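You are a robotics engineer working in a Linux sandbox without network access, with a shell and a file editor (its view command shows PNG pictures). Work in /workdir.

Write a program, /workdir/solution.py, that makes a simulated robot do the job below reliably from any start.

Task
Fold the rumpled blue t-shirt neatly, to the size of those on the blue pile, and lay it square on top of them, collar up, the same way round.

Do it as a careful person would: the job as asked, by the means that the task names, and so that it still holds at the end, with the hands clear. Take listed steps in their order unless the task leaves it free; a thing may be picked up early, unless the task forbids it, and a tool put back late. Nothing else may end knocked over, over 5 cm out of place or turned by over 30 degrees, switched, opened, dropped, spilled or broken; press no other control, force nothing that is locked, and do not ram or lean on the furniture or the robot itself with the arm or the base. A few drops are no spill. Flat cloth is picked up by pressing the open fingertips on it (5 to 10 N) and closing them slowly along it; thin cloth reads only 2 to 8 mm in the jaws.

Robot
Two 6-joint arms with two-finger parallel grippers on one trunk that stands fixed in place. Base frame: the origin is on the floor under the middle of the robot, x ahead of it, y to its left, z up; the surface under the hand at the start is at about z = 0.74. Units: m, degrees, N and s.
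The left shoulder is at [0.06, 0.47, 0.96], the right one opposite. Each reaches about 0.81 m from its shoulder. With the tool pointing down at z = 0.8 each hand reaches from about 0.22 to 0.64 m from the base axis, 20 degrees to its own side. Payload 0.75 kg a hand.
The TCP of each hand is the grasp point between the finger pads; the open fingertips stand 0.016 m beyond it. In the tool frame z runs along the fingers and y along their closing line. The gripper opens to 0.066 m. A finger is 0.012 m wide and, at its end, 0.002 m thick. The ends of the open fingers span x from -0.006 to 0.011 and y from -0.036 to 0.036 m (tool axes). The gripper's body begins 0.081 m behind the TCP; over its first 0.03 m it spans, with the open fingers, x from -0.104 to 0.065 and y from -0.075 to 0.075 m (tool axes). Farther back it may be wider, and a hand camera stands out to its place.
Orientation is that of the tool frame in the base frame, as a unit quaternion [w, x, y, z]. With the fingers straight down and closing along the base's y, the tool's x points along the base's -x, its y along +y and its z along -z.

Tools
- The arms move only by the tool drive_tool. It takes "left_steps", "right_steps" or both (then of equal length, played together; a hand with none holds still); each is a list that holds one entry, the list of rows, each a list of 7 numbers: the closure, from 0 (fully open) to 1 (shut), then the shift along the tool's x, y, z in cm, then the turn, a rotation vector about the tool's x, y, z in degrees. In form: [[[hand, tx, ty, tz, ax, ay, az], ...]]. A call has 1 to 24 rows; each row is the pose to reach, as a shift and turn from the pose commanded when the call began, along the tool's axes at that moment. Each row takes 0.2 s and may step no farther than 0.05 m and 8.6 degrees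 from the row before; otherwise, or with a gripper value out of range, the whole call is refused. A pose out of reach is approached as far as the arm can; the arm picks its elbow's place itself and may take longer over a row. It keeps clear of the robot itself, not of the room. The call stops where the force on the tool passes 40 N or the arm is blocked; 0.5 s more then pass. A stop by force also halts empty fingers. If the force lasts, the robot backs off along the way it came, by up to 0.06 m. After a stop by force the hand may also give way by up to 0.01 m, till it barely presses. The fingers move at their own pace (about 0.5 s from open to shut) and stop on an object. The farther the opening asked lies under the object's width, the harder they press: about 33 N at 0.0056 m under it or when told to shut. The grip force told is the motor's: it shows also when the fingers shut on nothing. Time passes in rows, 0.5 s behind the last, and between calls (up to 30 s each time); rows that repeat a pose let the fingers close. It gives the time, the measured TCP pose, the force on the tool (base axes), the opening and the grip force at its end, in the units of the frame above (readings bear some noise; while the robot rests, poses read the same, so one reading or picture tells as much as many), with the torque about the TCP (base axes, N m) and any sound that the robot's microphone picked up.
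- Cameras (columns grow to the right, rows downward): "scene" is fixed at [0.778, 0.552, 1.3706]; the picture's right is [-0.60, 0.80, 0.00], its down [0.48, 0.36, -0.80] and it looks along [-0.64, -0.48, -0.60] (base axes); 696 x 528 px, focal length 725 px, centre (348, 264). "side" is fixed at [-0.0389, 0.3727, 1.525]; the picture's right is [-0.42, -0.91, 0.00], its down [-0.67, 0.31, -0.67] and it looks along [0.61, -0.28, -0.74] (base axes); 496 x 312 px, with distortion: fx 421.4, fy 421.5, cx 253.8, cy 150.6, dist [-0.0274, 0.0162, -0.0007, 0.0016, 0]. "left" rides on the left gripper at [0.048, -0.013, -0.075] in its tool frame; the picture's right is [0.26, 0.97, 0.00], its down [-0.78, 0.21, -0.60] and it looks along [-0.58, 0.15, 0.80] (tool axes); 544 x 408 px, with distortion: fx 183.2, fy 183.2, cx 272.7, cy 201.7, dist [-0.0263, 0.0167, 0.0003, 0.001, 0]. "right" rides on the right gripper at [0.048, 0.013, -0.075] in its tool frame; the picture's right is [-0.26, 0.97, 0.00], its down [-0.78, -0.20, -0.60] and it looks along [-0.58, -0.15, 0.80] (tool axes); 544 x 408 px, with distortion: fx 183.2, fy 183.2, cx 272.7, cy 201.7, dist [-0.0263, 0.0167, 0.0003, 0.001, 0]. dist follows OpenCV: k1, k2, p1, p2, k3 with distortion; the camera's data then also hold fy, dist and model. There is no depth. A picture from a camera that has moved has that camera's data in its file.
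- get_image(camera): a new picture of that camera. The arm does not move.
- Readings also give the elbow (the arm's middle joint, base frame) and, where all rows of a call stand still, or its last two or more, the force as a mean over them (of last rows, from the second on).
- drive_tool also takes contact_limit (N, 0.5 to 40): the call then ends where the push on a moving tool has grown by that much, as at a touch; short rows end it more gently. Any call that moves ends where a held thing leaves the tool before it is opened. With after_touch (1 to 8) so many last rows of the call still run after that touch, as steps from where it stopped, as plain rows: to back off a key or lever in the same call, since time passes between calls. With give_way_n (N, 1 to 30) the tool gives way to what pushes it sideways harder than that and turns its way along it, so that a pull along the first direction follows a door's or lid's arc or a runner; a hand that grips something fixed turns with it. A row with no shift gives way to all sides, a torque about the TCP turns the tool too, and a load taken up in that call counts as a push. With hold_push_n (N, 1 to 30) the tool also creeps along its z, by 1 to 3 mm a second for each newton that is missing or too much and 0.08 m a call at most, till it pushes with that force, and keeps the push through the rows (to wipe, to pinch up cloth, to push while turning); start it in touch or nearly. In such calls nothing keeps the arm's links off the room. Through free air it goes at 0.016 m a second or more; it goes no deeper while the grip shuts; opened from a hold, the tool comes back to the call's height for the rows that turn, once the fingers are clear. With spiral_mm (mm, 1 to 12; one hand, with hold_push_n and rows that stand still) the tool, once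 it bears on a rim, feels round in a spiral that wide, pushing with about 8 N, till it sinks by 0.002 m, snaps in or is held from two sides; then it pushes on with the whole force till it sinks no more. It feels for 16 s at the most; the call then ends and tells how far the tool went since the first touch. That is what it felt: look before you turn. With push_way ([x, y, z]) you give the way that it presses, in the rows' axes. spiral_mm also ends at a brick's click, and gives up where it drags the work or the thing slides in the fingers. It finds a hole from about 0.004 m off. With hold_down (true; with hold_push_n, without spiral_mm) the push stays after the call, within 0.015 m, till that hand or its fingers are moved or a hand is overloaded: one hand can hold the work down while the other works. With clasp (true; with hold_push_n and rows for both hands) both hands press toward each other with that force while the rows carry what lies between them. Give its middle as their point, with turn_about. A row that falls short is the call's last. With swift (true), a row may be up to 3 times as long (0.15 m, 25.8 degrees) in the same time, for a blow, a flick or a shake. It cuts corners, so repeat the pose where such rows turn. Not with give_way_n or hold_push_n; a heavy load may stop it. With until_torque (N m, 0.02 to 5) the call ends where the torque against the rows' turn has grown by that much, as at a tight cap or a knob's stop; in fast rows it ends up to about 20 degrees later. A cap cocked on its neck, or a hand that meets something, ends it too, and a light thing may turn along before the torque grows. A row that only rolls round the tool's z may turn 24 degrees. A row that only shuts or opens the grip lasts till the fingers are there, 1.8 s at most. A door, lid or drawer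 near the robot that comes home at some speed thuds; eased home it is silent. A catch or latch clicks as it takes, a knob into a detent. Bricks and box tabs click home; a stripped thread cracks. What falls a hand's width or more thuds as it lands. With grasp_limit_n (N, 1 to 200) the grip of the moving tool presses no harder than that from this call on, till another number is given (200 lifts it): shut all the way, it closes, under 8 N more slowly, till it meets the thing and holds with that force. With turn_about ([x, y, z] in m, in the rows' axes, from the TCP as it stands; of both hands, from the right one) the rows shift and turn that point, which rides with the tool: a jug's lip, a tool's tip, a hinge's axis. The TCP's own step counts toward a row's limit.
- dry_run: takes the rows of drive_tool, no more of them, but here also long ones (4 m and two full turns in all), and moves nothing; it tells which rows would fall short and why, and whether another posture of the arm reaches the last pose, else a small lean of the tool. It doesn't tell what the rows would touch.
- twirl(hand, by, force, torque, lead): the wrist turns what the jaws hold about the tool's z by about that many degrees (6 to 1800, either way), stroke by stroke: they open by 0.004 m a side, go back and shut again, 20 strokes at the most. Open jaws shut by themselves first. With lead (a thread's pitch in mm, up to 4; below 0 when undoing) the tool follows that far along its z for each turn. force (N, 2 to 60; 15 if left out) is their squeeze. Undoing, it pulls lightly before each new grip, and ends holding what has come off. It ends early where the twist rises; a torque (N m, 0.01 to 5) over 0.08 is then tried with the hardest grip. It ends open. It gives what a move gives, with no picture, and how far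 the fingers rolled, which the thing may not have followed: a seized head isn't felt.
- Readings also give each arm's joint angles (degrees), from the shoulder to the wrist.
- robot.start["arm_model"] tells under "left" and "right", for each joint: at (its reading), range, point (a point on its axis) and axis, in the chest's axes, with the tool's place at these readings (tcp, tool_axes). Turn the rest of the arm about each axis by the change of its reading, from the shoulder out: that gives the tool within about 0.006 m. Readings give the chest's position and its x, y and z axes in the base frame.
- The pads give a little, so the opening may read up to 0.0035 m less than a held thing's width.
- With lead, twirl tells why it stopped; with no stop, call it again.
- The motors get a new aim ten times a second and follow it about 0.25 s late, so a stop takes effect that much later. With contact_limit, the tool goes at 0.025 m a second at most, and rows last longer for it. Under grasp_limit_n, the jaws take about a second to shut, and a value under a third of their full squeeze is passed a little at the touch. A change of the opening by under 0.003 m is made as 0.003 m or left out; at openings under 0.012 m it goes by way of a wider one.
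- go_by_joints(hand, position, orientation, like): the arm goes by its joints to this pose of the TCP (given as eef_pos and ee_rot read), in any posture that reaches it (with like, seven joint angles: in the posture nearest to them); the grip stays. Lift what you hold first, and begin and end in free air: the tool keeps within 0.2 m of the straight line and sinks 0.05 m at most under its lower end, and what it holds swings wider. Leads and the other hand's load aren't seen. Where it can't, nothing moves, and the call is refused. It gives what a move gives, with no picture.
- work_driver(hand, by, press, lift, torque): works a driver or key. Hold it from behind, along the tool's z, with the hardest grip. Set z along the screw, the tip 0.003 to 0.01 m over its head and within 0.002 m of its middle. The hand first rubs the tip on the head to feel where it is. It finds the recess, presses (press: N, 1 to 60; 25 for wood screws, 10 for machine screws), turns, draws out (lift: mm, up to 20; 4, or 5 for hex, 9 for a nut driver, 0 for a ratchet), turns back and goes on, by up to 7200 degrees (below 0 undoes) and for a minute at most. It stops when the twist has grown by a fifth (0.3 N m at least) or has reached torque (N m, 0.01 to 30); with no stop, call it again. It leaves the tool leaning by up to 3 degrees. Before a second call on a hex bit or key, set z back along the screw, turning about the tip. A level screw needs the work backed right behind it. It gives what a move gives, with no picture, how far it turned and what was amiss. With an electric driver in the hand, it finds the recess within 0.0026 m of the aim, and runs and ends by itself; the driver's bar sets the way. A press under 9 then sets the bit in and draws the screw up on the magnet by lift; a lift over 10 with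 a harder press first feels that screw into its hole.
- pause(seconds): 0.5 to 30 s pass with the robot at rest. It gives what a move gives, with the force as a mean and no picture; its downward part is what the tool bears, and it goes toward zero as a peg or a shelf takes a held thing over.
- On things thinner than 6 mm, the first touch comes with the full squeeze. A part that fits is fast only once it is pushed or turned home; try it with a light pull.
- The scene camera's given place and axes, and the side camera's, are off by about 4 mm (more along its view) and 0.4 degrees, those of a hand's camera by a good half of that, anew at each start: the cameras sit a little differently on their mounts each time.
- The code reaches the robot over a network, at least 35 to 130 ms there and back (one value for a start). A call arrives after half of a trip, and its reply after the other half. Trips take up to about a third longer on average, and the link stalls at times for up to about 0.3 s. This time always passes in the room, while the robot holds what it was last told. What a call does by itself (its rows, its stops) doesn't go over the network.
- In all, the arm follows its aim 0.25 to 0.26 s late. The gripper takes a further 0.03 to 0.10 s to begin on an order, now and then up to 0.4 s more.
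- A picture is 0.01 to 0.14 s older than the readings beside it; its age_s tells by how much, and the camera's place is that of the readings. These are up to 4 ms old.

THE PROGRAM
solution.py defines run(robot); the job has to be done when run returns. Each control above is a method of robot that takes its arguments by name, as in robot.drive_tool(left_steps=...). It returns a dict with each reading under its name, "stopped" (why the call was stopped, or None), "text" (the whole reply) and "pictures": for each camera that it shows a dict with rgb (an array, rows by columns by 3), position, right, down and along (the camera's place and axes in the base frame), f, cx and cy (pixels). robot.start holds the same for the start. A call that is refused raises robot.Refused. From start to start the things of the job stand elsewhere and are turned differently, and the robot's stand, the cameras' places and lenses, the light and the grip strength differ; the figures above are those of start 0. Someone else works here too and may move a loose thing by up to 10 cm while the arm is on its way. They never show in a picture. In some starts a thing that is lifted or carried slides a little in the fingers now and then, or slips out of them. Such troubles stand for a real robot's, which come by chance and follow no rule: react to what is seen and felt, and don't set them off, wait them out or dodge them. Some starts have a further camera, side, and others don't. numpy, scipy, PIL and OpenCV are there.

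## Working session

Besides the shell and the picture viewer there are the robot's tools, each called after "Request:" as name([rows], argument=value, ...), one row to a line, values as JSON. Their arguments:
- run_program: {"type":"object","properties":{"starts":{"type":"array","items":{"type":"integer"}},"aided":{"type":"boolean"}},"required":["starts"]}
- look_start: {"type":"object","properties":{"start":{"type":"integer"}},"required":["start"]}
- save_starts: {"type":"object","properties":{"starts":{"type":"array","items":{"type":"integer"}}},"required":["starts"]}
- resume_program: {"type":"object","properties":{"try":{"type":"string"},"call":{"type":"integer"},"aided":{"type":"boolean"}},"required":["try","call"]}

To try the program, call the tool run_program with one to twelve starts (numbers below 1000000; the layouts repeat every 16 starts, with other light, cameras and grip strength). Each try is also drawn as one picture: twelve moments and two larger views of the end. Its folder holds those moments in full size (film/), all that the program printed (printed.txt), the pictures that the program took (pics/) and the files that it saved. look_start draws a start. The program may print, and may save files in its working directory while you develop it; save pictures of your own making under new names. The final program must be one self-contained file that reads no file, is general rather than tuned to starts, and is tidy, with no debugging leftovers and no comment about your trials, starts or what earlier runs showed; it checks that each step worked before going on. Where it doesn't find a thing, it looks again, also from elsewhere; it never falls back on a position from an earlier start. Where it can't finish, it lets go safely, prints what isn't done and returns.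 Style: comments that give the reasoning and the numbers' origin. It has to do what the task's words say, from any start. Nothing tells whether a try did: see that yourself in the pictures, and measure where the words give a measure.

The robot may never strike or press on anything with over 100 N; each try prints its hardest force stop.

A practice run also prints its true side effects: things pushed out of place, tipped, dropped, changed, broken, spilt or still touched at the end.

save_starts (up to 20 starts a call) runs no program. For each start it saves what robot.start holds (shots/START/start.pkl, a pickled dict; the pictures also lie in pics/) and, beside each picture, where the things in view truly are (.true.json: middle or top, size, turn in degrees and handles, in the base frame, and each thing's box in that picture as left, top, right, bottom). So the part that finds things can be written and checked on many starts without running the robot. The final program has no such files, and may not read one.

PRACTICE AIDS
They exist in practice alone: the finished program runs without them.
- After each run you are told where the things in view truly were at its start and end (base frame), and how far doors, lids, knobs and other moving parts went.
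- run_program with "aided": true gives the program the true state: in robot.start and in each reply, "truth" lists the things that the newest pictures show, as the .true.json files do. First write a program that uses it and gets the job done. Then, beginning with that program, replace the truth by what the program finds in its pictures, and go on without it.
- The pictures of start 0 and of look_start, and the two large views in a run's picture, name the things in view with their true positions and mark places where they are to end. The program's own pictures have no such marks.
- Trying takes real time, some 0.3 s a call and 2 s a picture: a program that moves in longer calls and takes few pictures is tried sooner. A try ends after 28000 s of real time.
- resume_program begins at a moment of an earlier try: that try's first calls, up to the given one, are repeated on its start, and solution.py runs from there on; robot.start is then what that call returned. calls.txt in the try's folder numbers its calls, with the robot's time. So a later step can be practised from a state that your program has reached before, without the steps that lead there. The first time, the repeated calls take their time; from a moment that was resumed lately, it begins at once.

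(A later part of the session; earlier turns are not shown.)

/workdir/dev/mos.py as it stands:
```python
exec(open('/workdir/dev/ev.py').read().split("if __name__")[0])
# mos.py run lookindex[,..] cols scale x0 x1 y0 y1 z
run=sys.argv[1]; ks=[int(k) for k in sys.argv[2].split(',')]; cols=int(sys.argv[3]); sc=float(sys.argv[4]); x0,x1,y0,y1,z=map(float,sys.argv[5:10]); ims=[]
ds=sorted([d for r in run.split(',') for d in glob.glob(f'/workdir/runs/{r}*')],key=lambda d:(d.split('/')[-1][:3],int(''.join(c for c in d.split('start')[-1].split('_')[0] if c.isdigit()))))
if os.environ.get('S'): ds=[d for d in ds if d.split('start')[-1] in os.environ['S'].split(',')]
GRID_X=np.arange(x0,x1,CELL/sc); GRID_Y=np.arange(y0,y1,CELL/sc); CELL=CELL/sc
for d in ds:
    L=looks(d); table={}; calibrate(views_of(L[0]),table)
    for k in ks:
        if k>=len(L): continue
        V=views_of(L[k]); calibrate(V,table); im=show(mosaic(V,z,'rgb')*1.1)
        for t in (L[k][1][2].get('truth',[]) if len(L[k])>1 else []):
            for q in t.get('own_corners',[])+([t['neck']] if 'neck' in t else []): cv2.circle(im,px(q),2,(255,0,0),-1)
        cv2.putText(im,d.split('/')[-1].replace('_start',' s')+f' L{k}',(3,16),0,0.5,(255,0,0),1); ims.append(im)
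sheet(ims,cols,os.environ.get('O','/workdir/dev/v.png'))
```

View /workdir/dev/v.png

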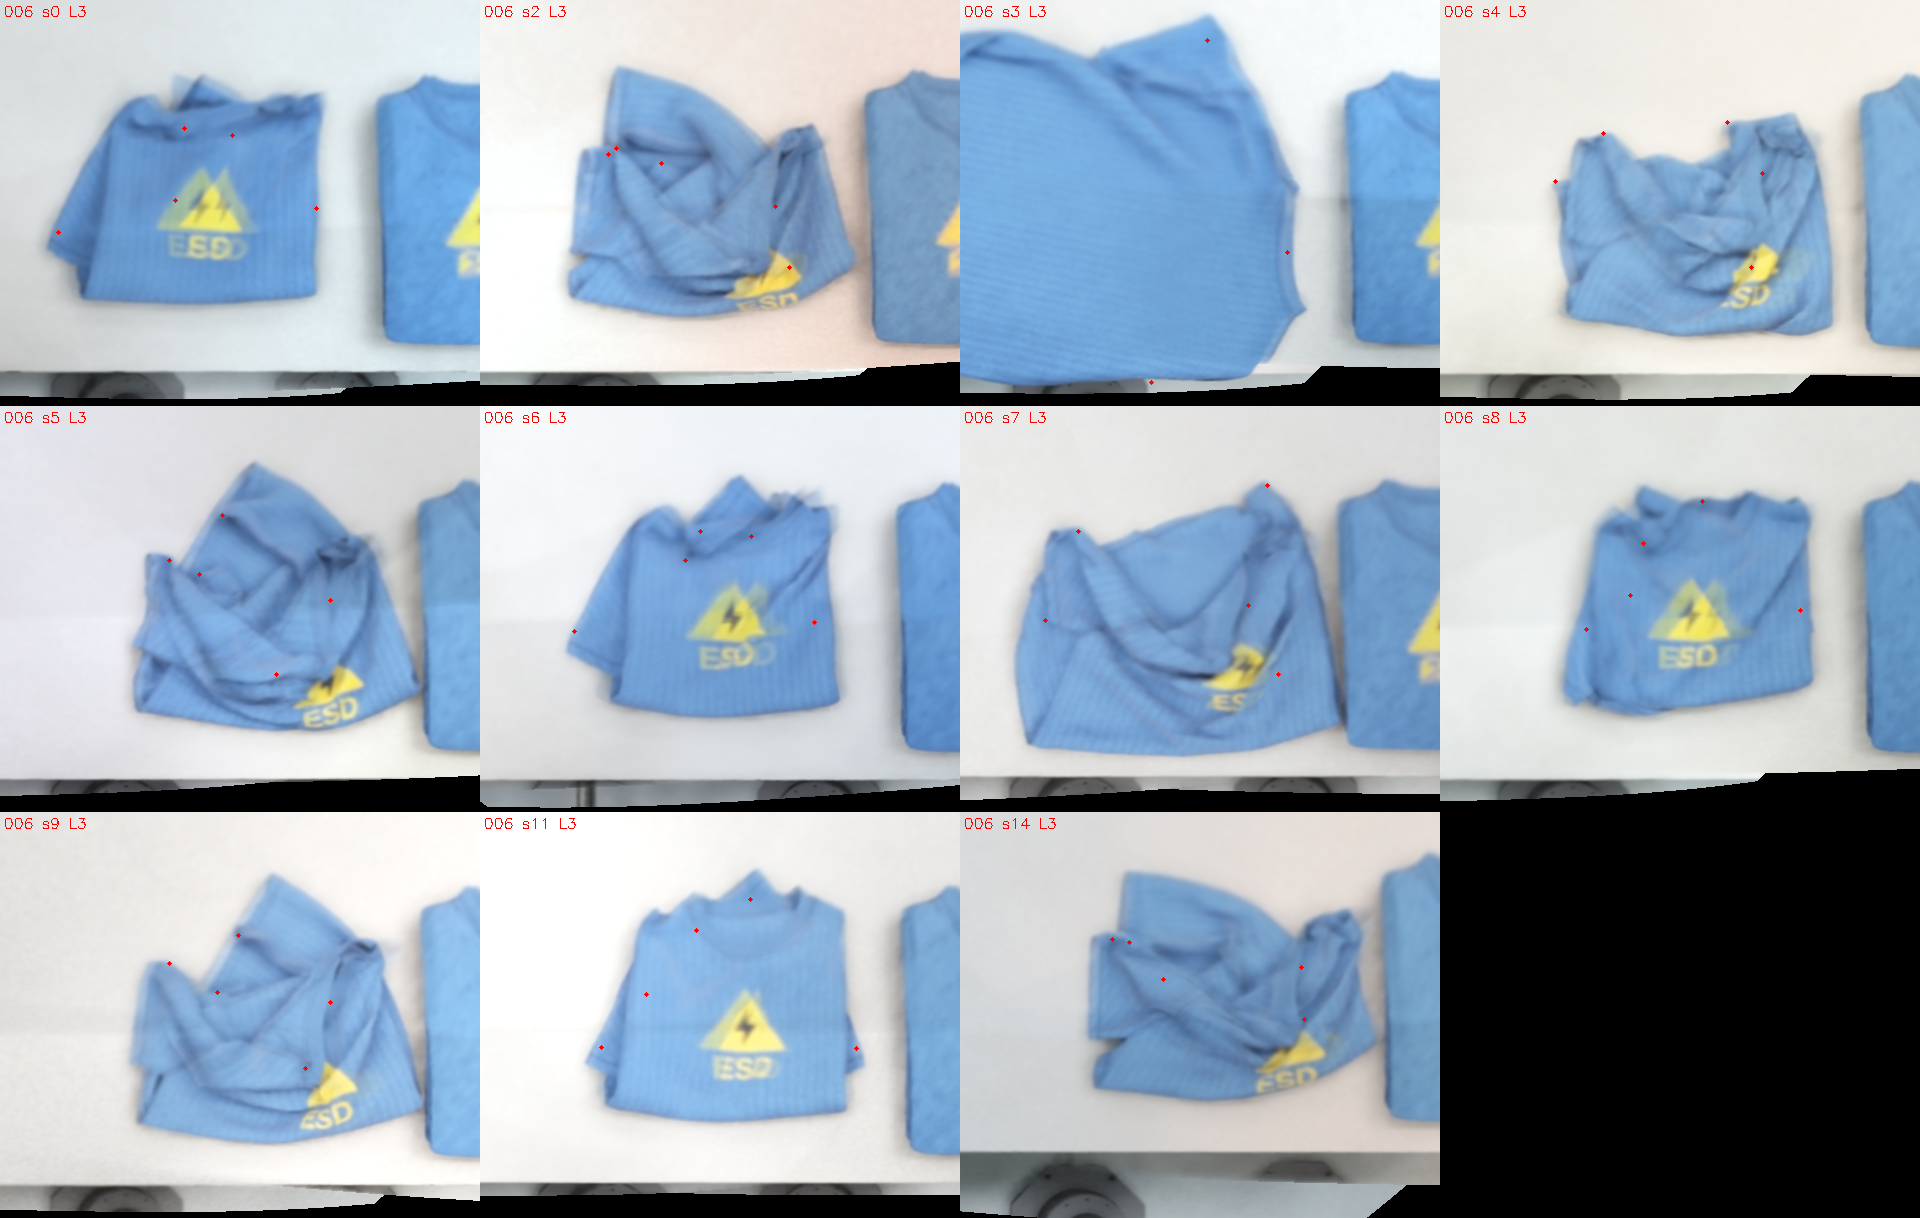

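Request:
run_program(starts=[0,2,3,4,5,6,7,8,9,11,14,15], aided=true)

```text
start 0: the program ran to its end; ended at 148 s after 105 calls; force stops 1, the hardest at 40 N; side effects: none; picture: runs/007_start0/film.png
truly, at the start (base frame, m): blue t-shirt middle [0.421, 0.17, 0.758], its own corners (two of the hem, then the upper outer ends) [[0.475, 0.498, 0.742], [0.5, 0.479, 0.742], [0.412, -0.069, 0.741], [0.47, -0.061, 0.761]], the middle of its top edge [0.34, 0.13, 0.741], 31% lying open; folded blue t-shirt middle [0.462, -0.291, 0.769], turned -89.0 degrees; folded blue t-shirt middle [0.48, -0.298, 0.749], turned -91.0 degrees
truly, at the end (base frame, m): blue t-shirt middle [0.368, -0.285, 0.802], its own corners (two of the hem, then the upper outer ends) [[0.55, -0.146, 0.742], [0.399, -0.146, 0.755], [0.426, -0.418, 0.784], [0.301, -0.209, 0.849]], the middle of its top edge [0.479, -0.389, 0.781], 23% lying open; folded blue t-shirt middle [0.462, -0.291, 0.769], turned -89.0 degrees

start 2: the program ran to its end; ended at 168 s after 116 calls; force stops 0; side effects: none; picture: runs/007_start2/film.png
truly, at the start (base frame, m): blue t-shirt middle [0.435, 0.129, 0.758], its own corners (two of the hem, then the upper outer ends) [[0.487, 0.457, 0.742], [0.513, 0.439, 0.742], [0.427, -0.11, 0.741], [0.485, -0.102, 0.761]], the middle of its top edge [0.354, 0.089, 0.741], 31% lying open; folded blue t-shirt middle [0.462, -0.291, 0.769], turned -89.0 degrees; folded blue t-shirt middle [0.48, -0.298, 0.749], turned -91.0 degrees
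truly, at the end (base frame, m): blue t-shirt middle [0.375, -0.277, 0.799], its own corners (two of the hem, then the upper outer ends) [[0.297, -0.342, 0.783], [0.504, -0.377, 0.782], [0.358, -0.232, 0.785], [0.319, -0.12, 0.787]], the middle of its top edge [0.492, -0.147, 0.749], 23% lying open; folded blue t-shirt middle [0.463, -0.296, 0.769], turned -89.0 degrees; folded blue t-shirt middle [0.481, -0.301, 0.749], turned -91.0 degrees

start 3: the program ran to its end; ended at 105 s after 76 calls; force stops 1, the hardest at 40 N; side effects: none; picture: runs/007_start3/film.png
truly, at the start (base frame, m): blue t-shirt middle [0.518, 0.148, 0.758], its own corners (two of the hem, then the upper outer ends) [[0.508, 0.48, 0.742], [0.536, 0.467, 0.742], [0.555, -0.088, 0.741], [0.61, -0.07, 0.761]], the middle of its top edge [0.446, 0.094, 0.741], 31% lying open; folded blue t-shirt middle [0.462, -0.291, 0.769], turned -89.0 degrees
truly, at the end (base frame, m): blue t-shirt middle [0.431, 0.063, 0.757], its own corners (two of the hem, then the upper outer ends) [[0.541, 0.135, 0.742], [0.54, -0.009, 0.741], [0.46, -0.045, 0.752], [0.373, 0.175, 0.746]], the middle of its top edge [0.6, 0.075, 0.742], 31% lying open

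start 4: the program ran to its end; ended at 116 s after 86 calls; force stops 0; side effects: none; picture: runs/007_start4/film.png
truly, at the start (base frame, m): blue t-shirt middle [0.484, 0.123, 0.758], its own corners (two of the hem, then the upper outer ends) [[0.448, 0.454, 0.742], [0.477, 0.442, 0.742], [0.54, -0.109, 0.741], [0.593, -0.087, 0.761]], the middle of its top edge [0.417, 0.063, 0.741], 31% lying open; folded blue t-shirt middle [0.462, -0.341, 0.769], turned -89.0 degrees; folded blue t-shirt middle [0.48, -0.348, 0.749], turned -91.0 degrees
truly, at the end (base frame, m): blue t-shirt middle [0.415, -0.07, 0.77], its own corners (two of the hem, then the upper outer ends) [[0.506, 0.049, 0.742], [0.531, -0.087, 0.741], [0.36, 0.02, 0.742], [0.255, -0.057, 0.746]], the middle of its top edge [0.549, -0.106, 0.791], 17% lying open

start 5: the program ran to its end; ended at 127 s after 86 calls; force stops 0; side effects: none; picture: runs/007_start5/film.png
truly, at the start (base frame, m): blue t-shirt middle [0.469, 0.175, 0.758], its own corners (two of the hem, then the upper outer ends) [[0.458, 0.507, 0.742], [0.487, 0.494, 0.742], [0.507, -0.061, 0.741], [0.562, -0.042, 0.761]], the middle of its top edge [0.397, 0.121, 0.741], 31% lying open; folded blue t-shirt middle [0.462, -0.341, 0.769], turned -89.0 degrees; folded blue t-shirt middle [0.48, -0.348, 0.749], turned -91.0 degrees
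truly, at the end (base frame, m): blue t-shirt middle [0.432, 0.022, 0.756], its own corners (two of the hem, then the upper outer ends) [[0.517, 0.116, 0.741], [0.558, -0.019, 0.747], [0.468, -0.085, 0.749], [0.431, 0.157, 0.745]], the middle of its top edge [0.602, 0.017, 0.742], 31% lying open

start 6: the program ran to its end; ended at 117 s after 82 calls; force stops 0; side effects: none; picture: runs/007_start6/film.png
truly, at the start (base frame, m): blue t-shirt middle [0.425, 0.115, 0.758], its own corners (two of the hem, then the upper outer ends) [[0.472, 0.444, 0.742], [0.498, 0.426, 0.742], [0.421, -0.124, 0.741], [0.478, -0.115, 0.761]], the middle of its top edge [0.345, 0.074, 0.741], 31% lying open; folded blue t-shirt middle [0.462, -0.341, 0.769], turned -89.0 degrees; folded blue t-shirt middle [0.48, -0.348, 0.749], turned -91.0 degrees
truly, at the end (base frame, m): blue t-shirt middle [0.434, -0.066, 0.765], its own corners (two of the hem, then the upper outer ends) [[0.57, 0.058, 0.742], [0.597, 0.014, 0.743], [0.454, -0.026, 0.789], [0.336, -0.044, 0.741]], the middle of its top edge [0.539, -0.034, 0.794], 19% lying open

start 7: the program ran to its end; ended at 167 s after 108 calls; force stops 0; side effects: none; picture: runs/007_start7/film.png
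truly, at the start (base frame, m): blue t-shirt middle [0.508, 0.148, 0.758], its own corners (two of the hem, then the upper outer ends) [[0.533, 0.48, 0.742], [0.559, 0.463, 0.742], [0.52, -0.09, 0.741], [0.577, -0.078, 0.761]], the middle of its top edge [0.431, 0.101, 0.741], 31% lying open; folded blue t-shirt middle [0.462, -0.291, 0.769], turned -89.0 degrees; folded blue t-shirt middle [0.48, -0.298, 0.749], turned -91.0 degrees
truly, at the end (base frame, m): blue t-shirt middle [0.405, -0.241, 0.793], its own corners (two of the hem, then the upper outer ends) [[0.577, -0.154, 0.781], [0.402, -0.055, 0.742], [0.454, -0.414, 0.78], [0.379, -0.071, 0.76]], the middle of its top edge [0.576, -0.327, 0.781], 29% lying open; folded blue t-shirt middle [0.462, -0.291, 0.769], turned -89.0 degrees

start 8: the program ran to its end; ended at 141 s after 104 calls; force stops 0; side effects: none; picture: runs/007_start8/film.png
truly, at the start (base frame, m): blue t-shirt middle [0.431, 0.142, 0.758], its own corners (two of the hem, then the upper outer ends) [[0.456, 0.474, 0.742], [0.483, 0.457, 0.742], [0.443, -0.096, 0.741], [0.5, -0.084, 0.761]], the middle of its top edge [0.354, 0.096, 0.741], 31% lying open; folded blue t-shirt middle [0.462, -0.341, 0.769], turned -89.0 degrees; folded blue t-shirt middle [0.48, -0.348, 0.749], turned -91.0 degrees
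truly, at the end (base frame, m): blue t-shirt middle [0.383, -0.291, 0.789], its own corners (two of the hem, then the upper outer ends) [[0.39, -0.057, 0.747], [0.522, -0.138, 0.75], [0.378, -0.492, 0.78], [0.241, -0.31, 0.755]], the middle of its top edge [0.474, -0.397, 0.785], 28% lying open

start 9: the program ran to its end; ended at 36 s after 29 calls; force stops 1, the hardest at 40 N; side effects: none; picture: runs/007_start9/film.png
truly, at the start (base frame, m): blue t-shirt middle [0.49, 0.09, 0.758], its own corners (two of the hem, then the upper outer ends) [[0.564, 0.414, 0.742], [0.588, 0.394, 0.742], [0.467, -0.148, 0.741], [0.524, -0.144, 0.761]], the middle of its top edge [0.407, 0.055, 0.741], 31% lying open; folded blue t-shirt middle [0.462, -0.341, 0.769], turned -89.0 degrees
truly, at the end (base frame, m): blue t-shirt middle [0.505, 0.149, 0.746], its own corners (two of the hem, then the upper outer ends) [[0.32, 0.46, 0.755], [0.641, 0.488, 0.764], [0.583, -0.064, 0.755], [0.209, 0.032, 0.696]], the middle of its top edge [0.524, -0.118, 0.742], 67% lying open

start 11: the program ran to its end; ended at 115 s after 82 calls; force stops 0; side effects: none; picture: runs/007_start11/film.png
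truly, at the start (base frame, m): blue t-shirt middle [0.498, 0.093, 0.758], its own corners (two of the hem, then the upper outer ends) [[0.537, 0.423, 0.742], [0.563, 0.406, 0.742], [0.5, -0.146, 0.741], [0.557, -0.136, 0.761]], the middle of its top edge [0.419, 0.05, 0.741], 31% lying open; folded blue t-shirt middle [0.462, -0.341, 0.769], turned -89.0 degrees
truly, at the end (base frame, m): blue t-shirt middle [0.428, -0.09, 0.764], its own corners (two of the hem, then the upper outer ends) [[0.564, 0.067, 0.754], [0.597, -0.036, 0.746], [0.405, 0.024, 0.741], [0.358, -0.096, 0.742]], the middle of its top edge [0.502, -0.099, 0.815], 21% lying open

start 14: the program ran to its end; ended at 119 s after 82 calls; force stops 0; side effects: none; picture: runs/007_start14/film.png
truly, at the start (base frame, m): blue t-shirt middle [0.515, 0.119, 0.758], its own corners (two of the hem, then the upper outer ends) [[0.574, 0.446, 0.742], [0.599, 0.427, 0.742], [0.502, -0.119, 0.741], [0.56, -0.113, 0.761]], the middle of its top edge [0.434, 0.081, 0.741], 31% lying open; folded blue t-shirt middle [0.512, -0.341, 0.769], turned -89.0 degrees; folded blue t-shirt middle [0.53, -0.348, 0.749], turned -91.0 degrees
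truly, at the end (base frame, m): blue t-shirt middle [0.437, -0.104, 0.767], its own corners (two of the hem, then the upper outer ends) [[0.588, -0.012, 0.755], [0.595, -0.077, 0.746], [0.46, -0.04, 0.781], [0.351, -0.096, 0.741]], the middle of its top edge [0.529, -0.043, 0.785], 19% lying open

start 15: the program ran to its end; ended at 117 s after 82 calls; force stops 0; side effects: none; picture: runs/007_start15/film.png
truly, at the start (base frame, m): blue t-shirt middle [0.491, 0.186, 0.758], its own corners (two of the hem, then the upper outer ends) [[0.477, 0.518, 0.742], [0.505, 0.505, 0.742], [0.531, -0.049, 0.741], [0.586, -0.031, 0.761]], the middle of its top edge [0.42, 0.131, 0.741], 31% lying open; folded blue t-shirt middle [0.462, -0.291, 0.769], turned -89.0 degrees; folded blue t-shirt middle [0.48, -0.298, 0.749], turned -91.0 degrees
truly, at the end (base frame, m): blue t-shirt middle [0.443, 0.181, 0.767], its own corners (two of the hem, then the upper outer ends) [[0.546, 0.179, 0.741], [0.484, 0.137, 0.741], [0.408, 0.113, 0.741], [0.404, 0.123, 0.748]], the middle of its top edge [0.489, 0.122, 0.772], 18% lying open
```

```bash
cd /workdir; python dev/mos.py 007 1 4 1.15 0.2 0.8 -0.2 0.64 0.745; O=dev/v2.png python dev/mos.py 007 2 4 1.15 0.2 0.8 -0.2 0.64 0.745
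```

```text
(no output)
```

View /workdir/dev/v.png

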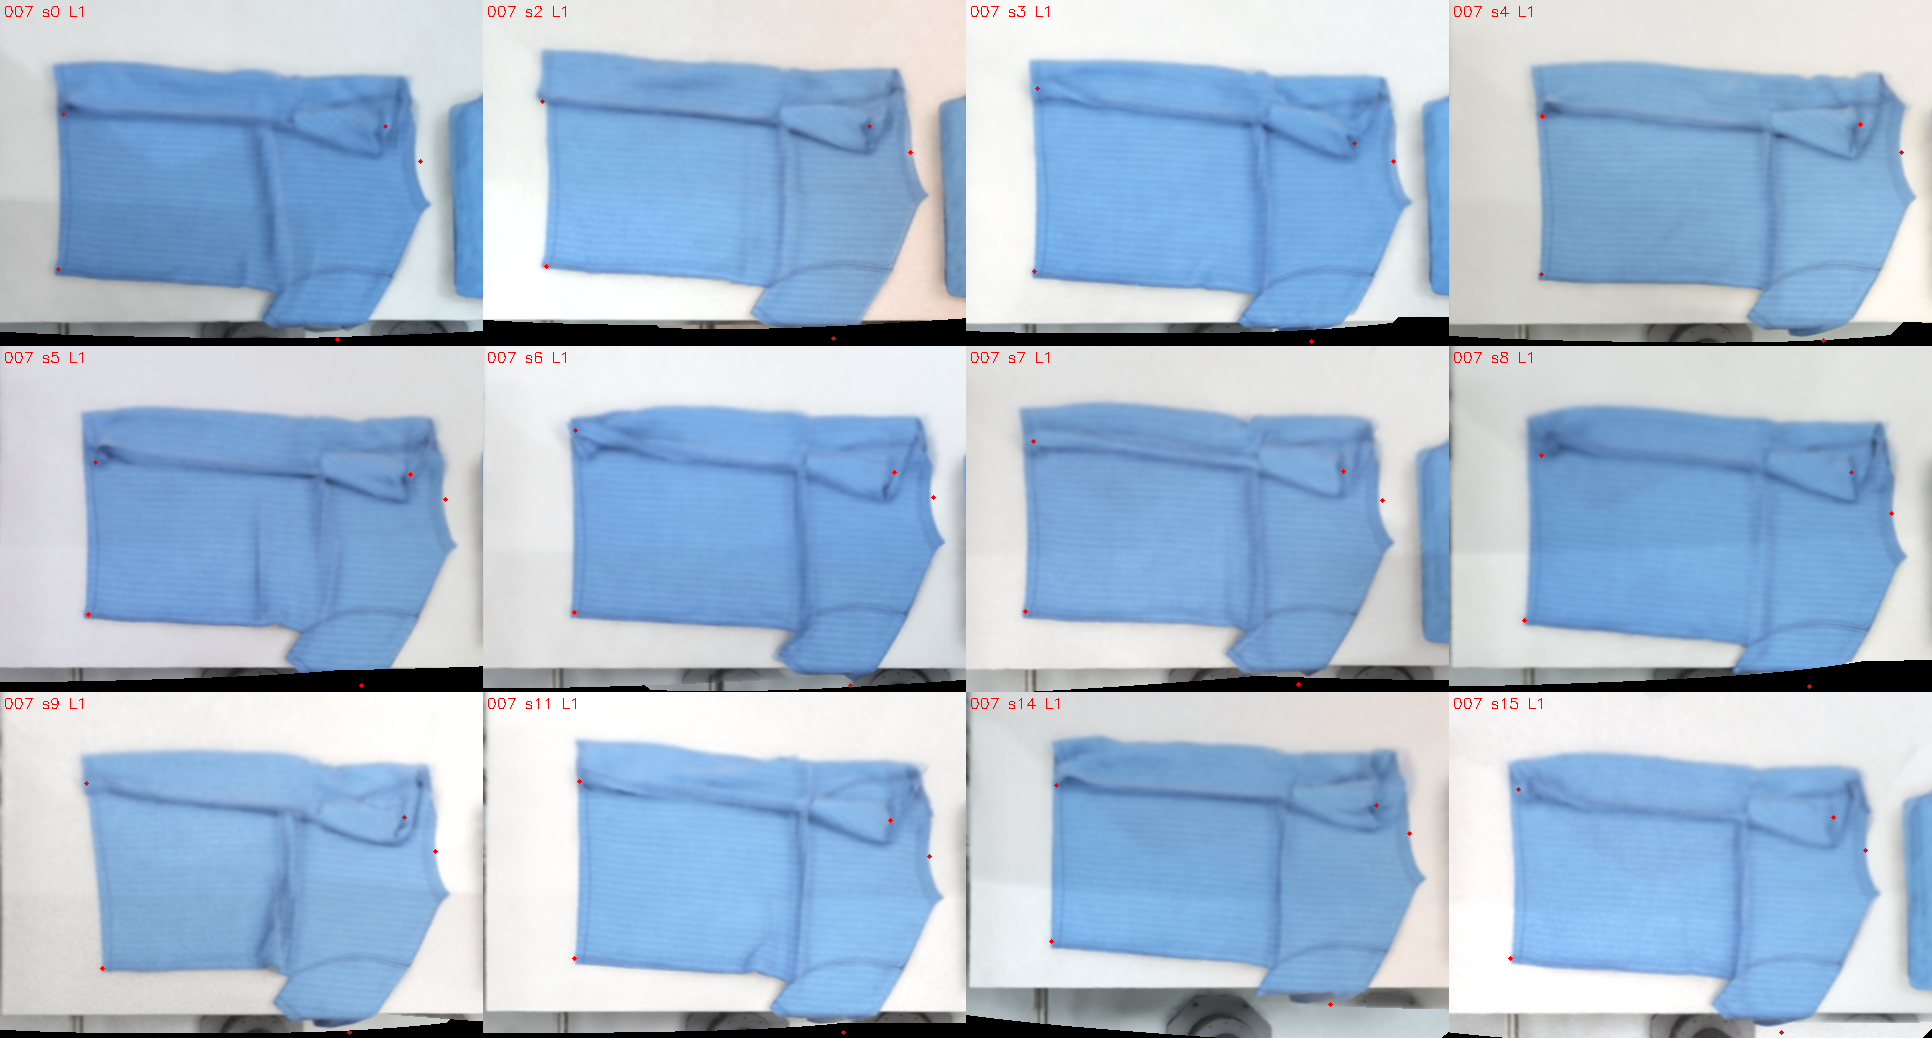

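View /workdir/dev/v2.png

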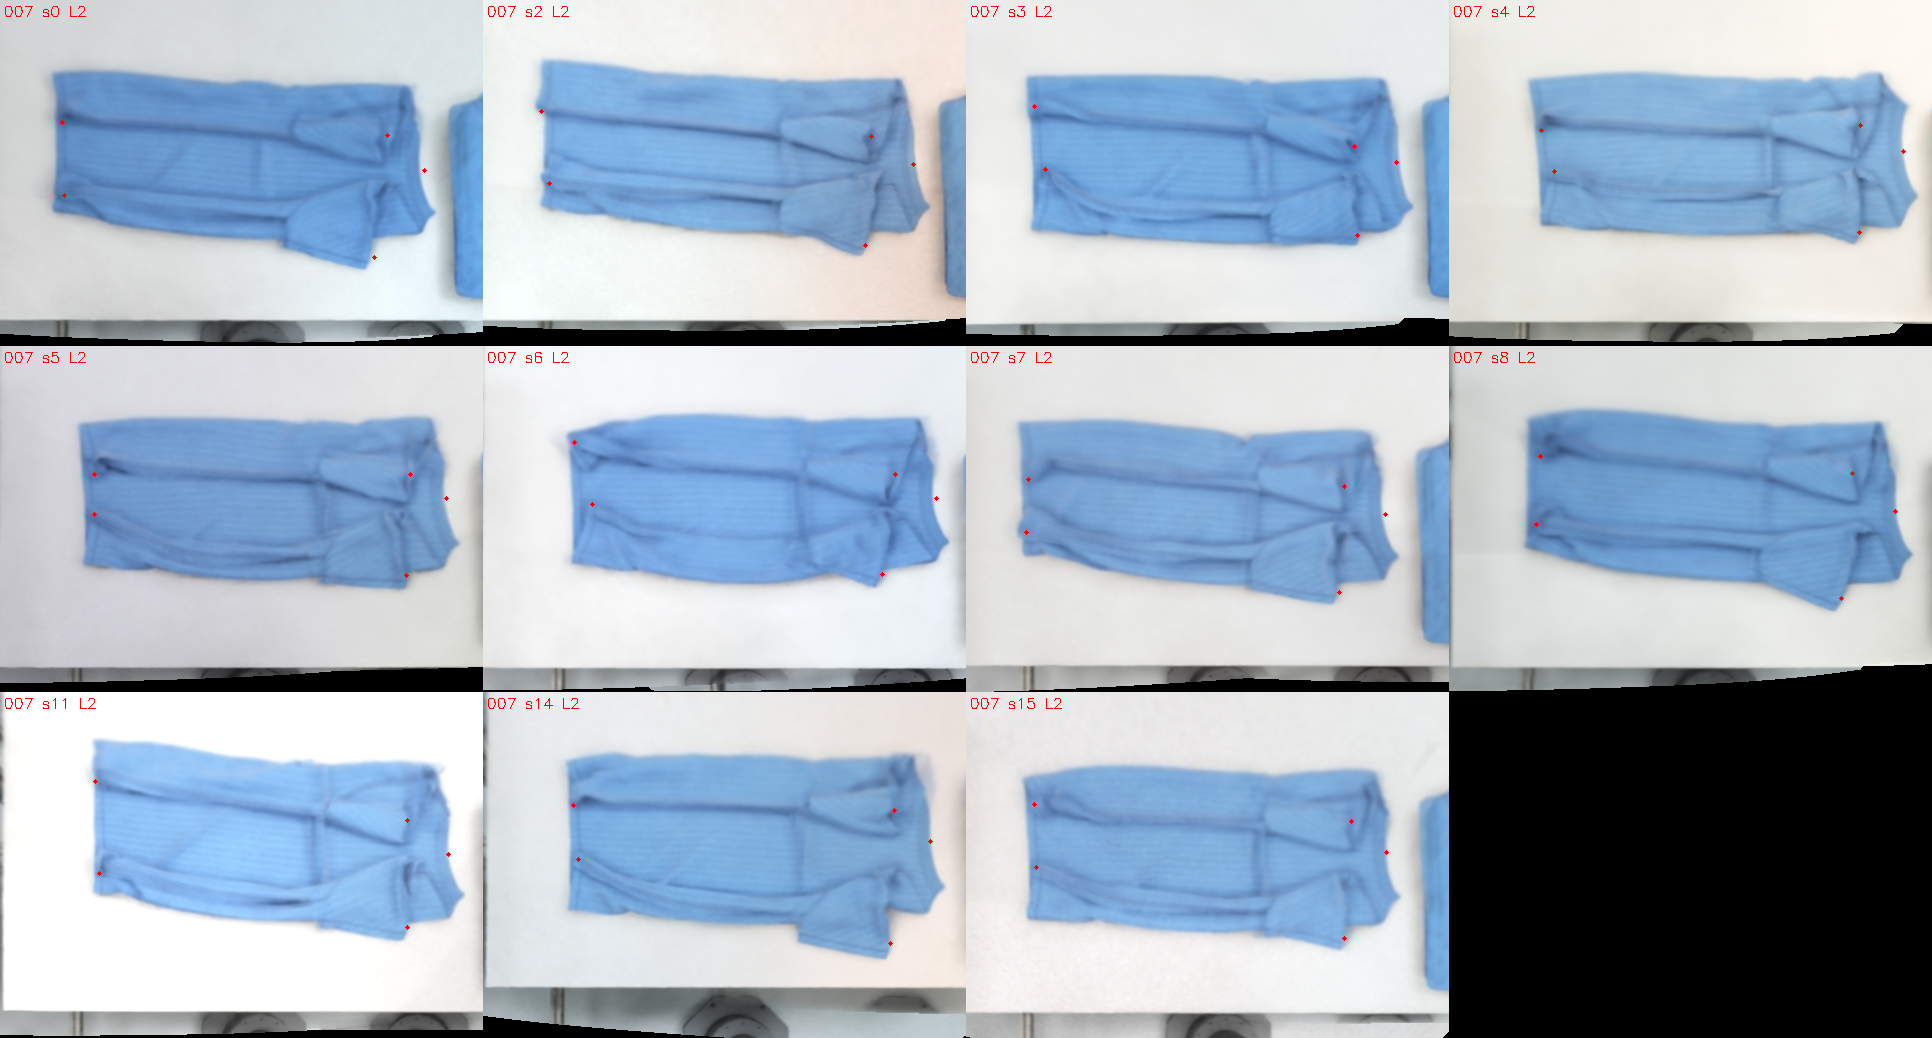

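```bash
cd /workdir; cat dev/ev.py | head -30; python dev/mos.py 007 3 4 1.15 0.2 0.8 -0.25 0.6 0.75; O=dev/v2.png python dev/mos.py 007 4 4 1.15 0.2 0.8 -0.55 0.3 0.755
```

```text
import sys,glob,pickle,os,json,time
exec(open('/workdir/dev/see.py').read())
sys.path.insert(0,'/workdir/dev')
from geo import load
np.set_printoptions(precision=3,suppress=True,linewidth=200)
def looks(d):
    """groups of hand views taken at look poses"""
    lg=pickle.load(open(d+'/log.pkl','rb')); fs={c:sorted(glob.glob(f'{d}/pics/*_{c}.png'))[1:] for c in('left','right','side','scene')}
    out=[]; prev=None; cur=None
    for e in lg:
        if e[1].startswith('pic'):
            c=e[1][4:]; f=fs[c].pop(0)
            if cur is not None: cur.append((c,f,dict(prev,**e[2])))
        elif e[1].startswith('look'):
            if cur is None: cur=[]; out.append(cur)
        else: cur=None
        if 'left_eef_pos' in e[2]: prev=e[2]
    return out
def views_of(g,fixed=False): return [View(load(f),r[c+'_eef_pos'] if c in('left','right') else None) for c,f,r in g if fixed or c in('left','right')]
def show(m): return np.clip(m,0,255).astype(np.uint8)[::-1,::-1].copy()
def px(p): return (int(round((GRID_Y[-1]-p[1])/CELL)),int(round((GRID_X[-1]-p[0])/CELL)))
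def sheet(ims,cols,f='/workdir/dev/v.png'):
    ims=list(ims)
    while len(ims)%cols: ims.append(np.zeros_like(ims[0]))
    cv2.imwrite(f,np.vstack([np.hstack(ims[i:i+cols]) for i in range(0,len(ims),cols)])[:,:,::-1])
if __name__=='__main__':
  ims=[]
  for s in (0,2,3,4,5,6,7,8,9,11,14,15):
    L=looks(f'/workdir/runs/005_start{s}'); table={}
    for k,g in enumerate(L):
```

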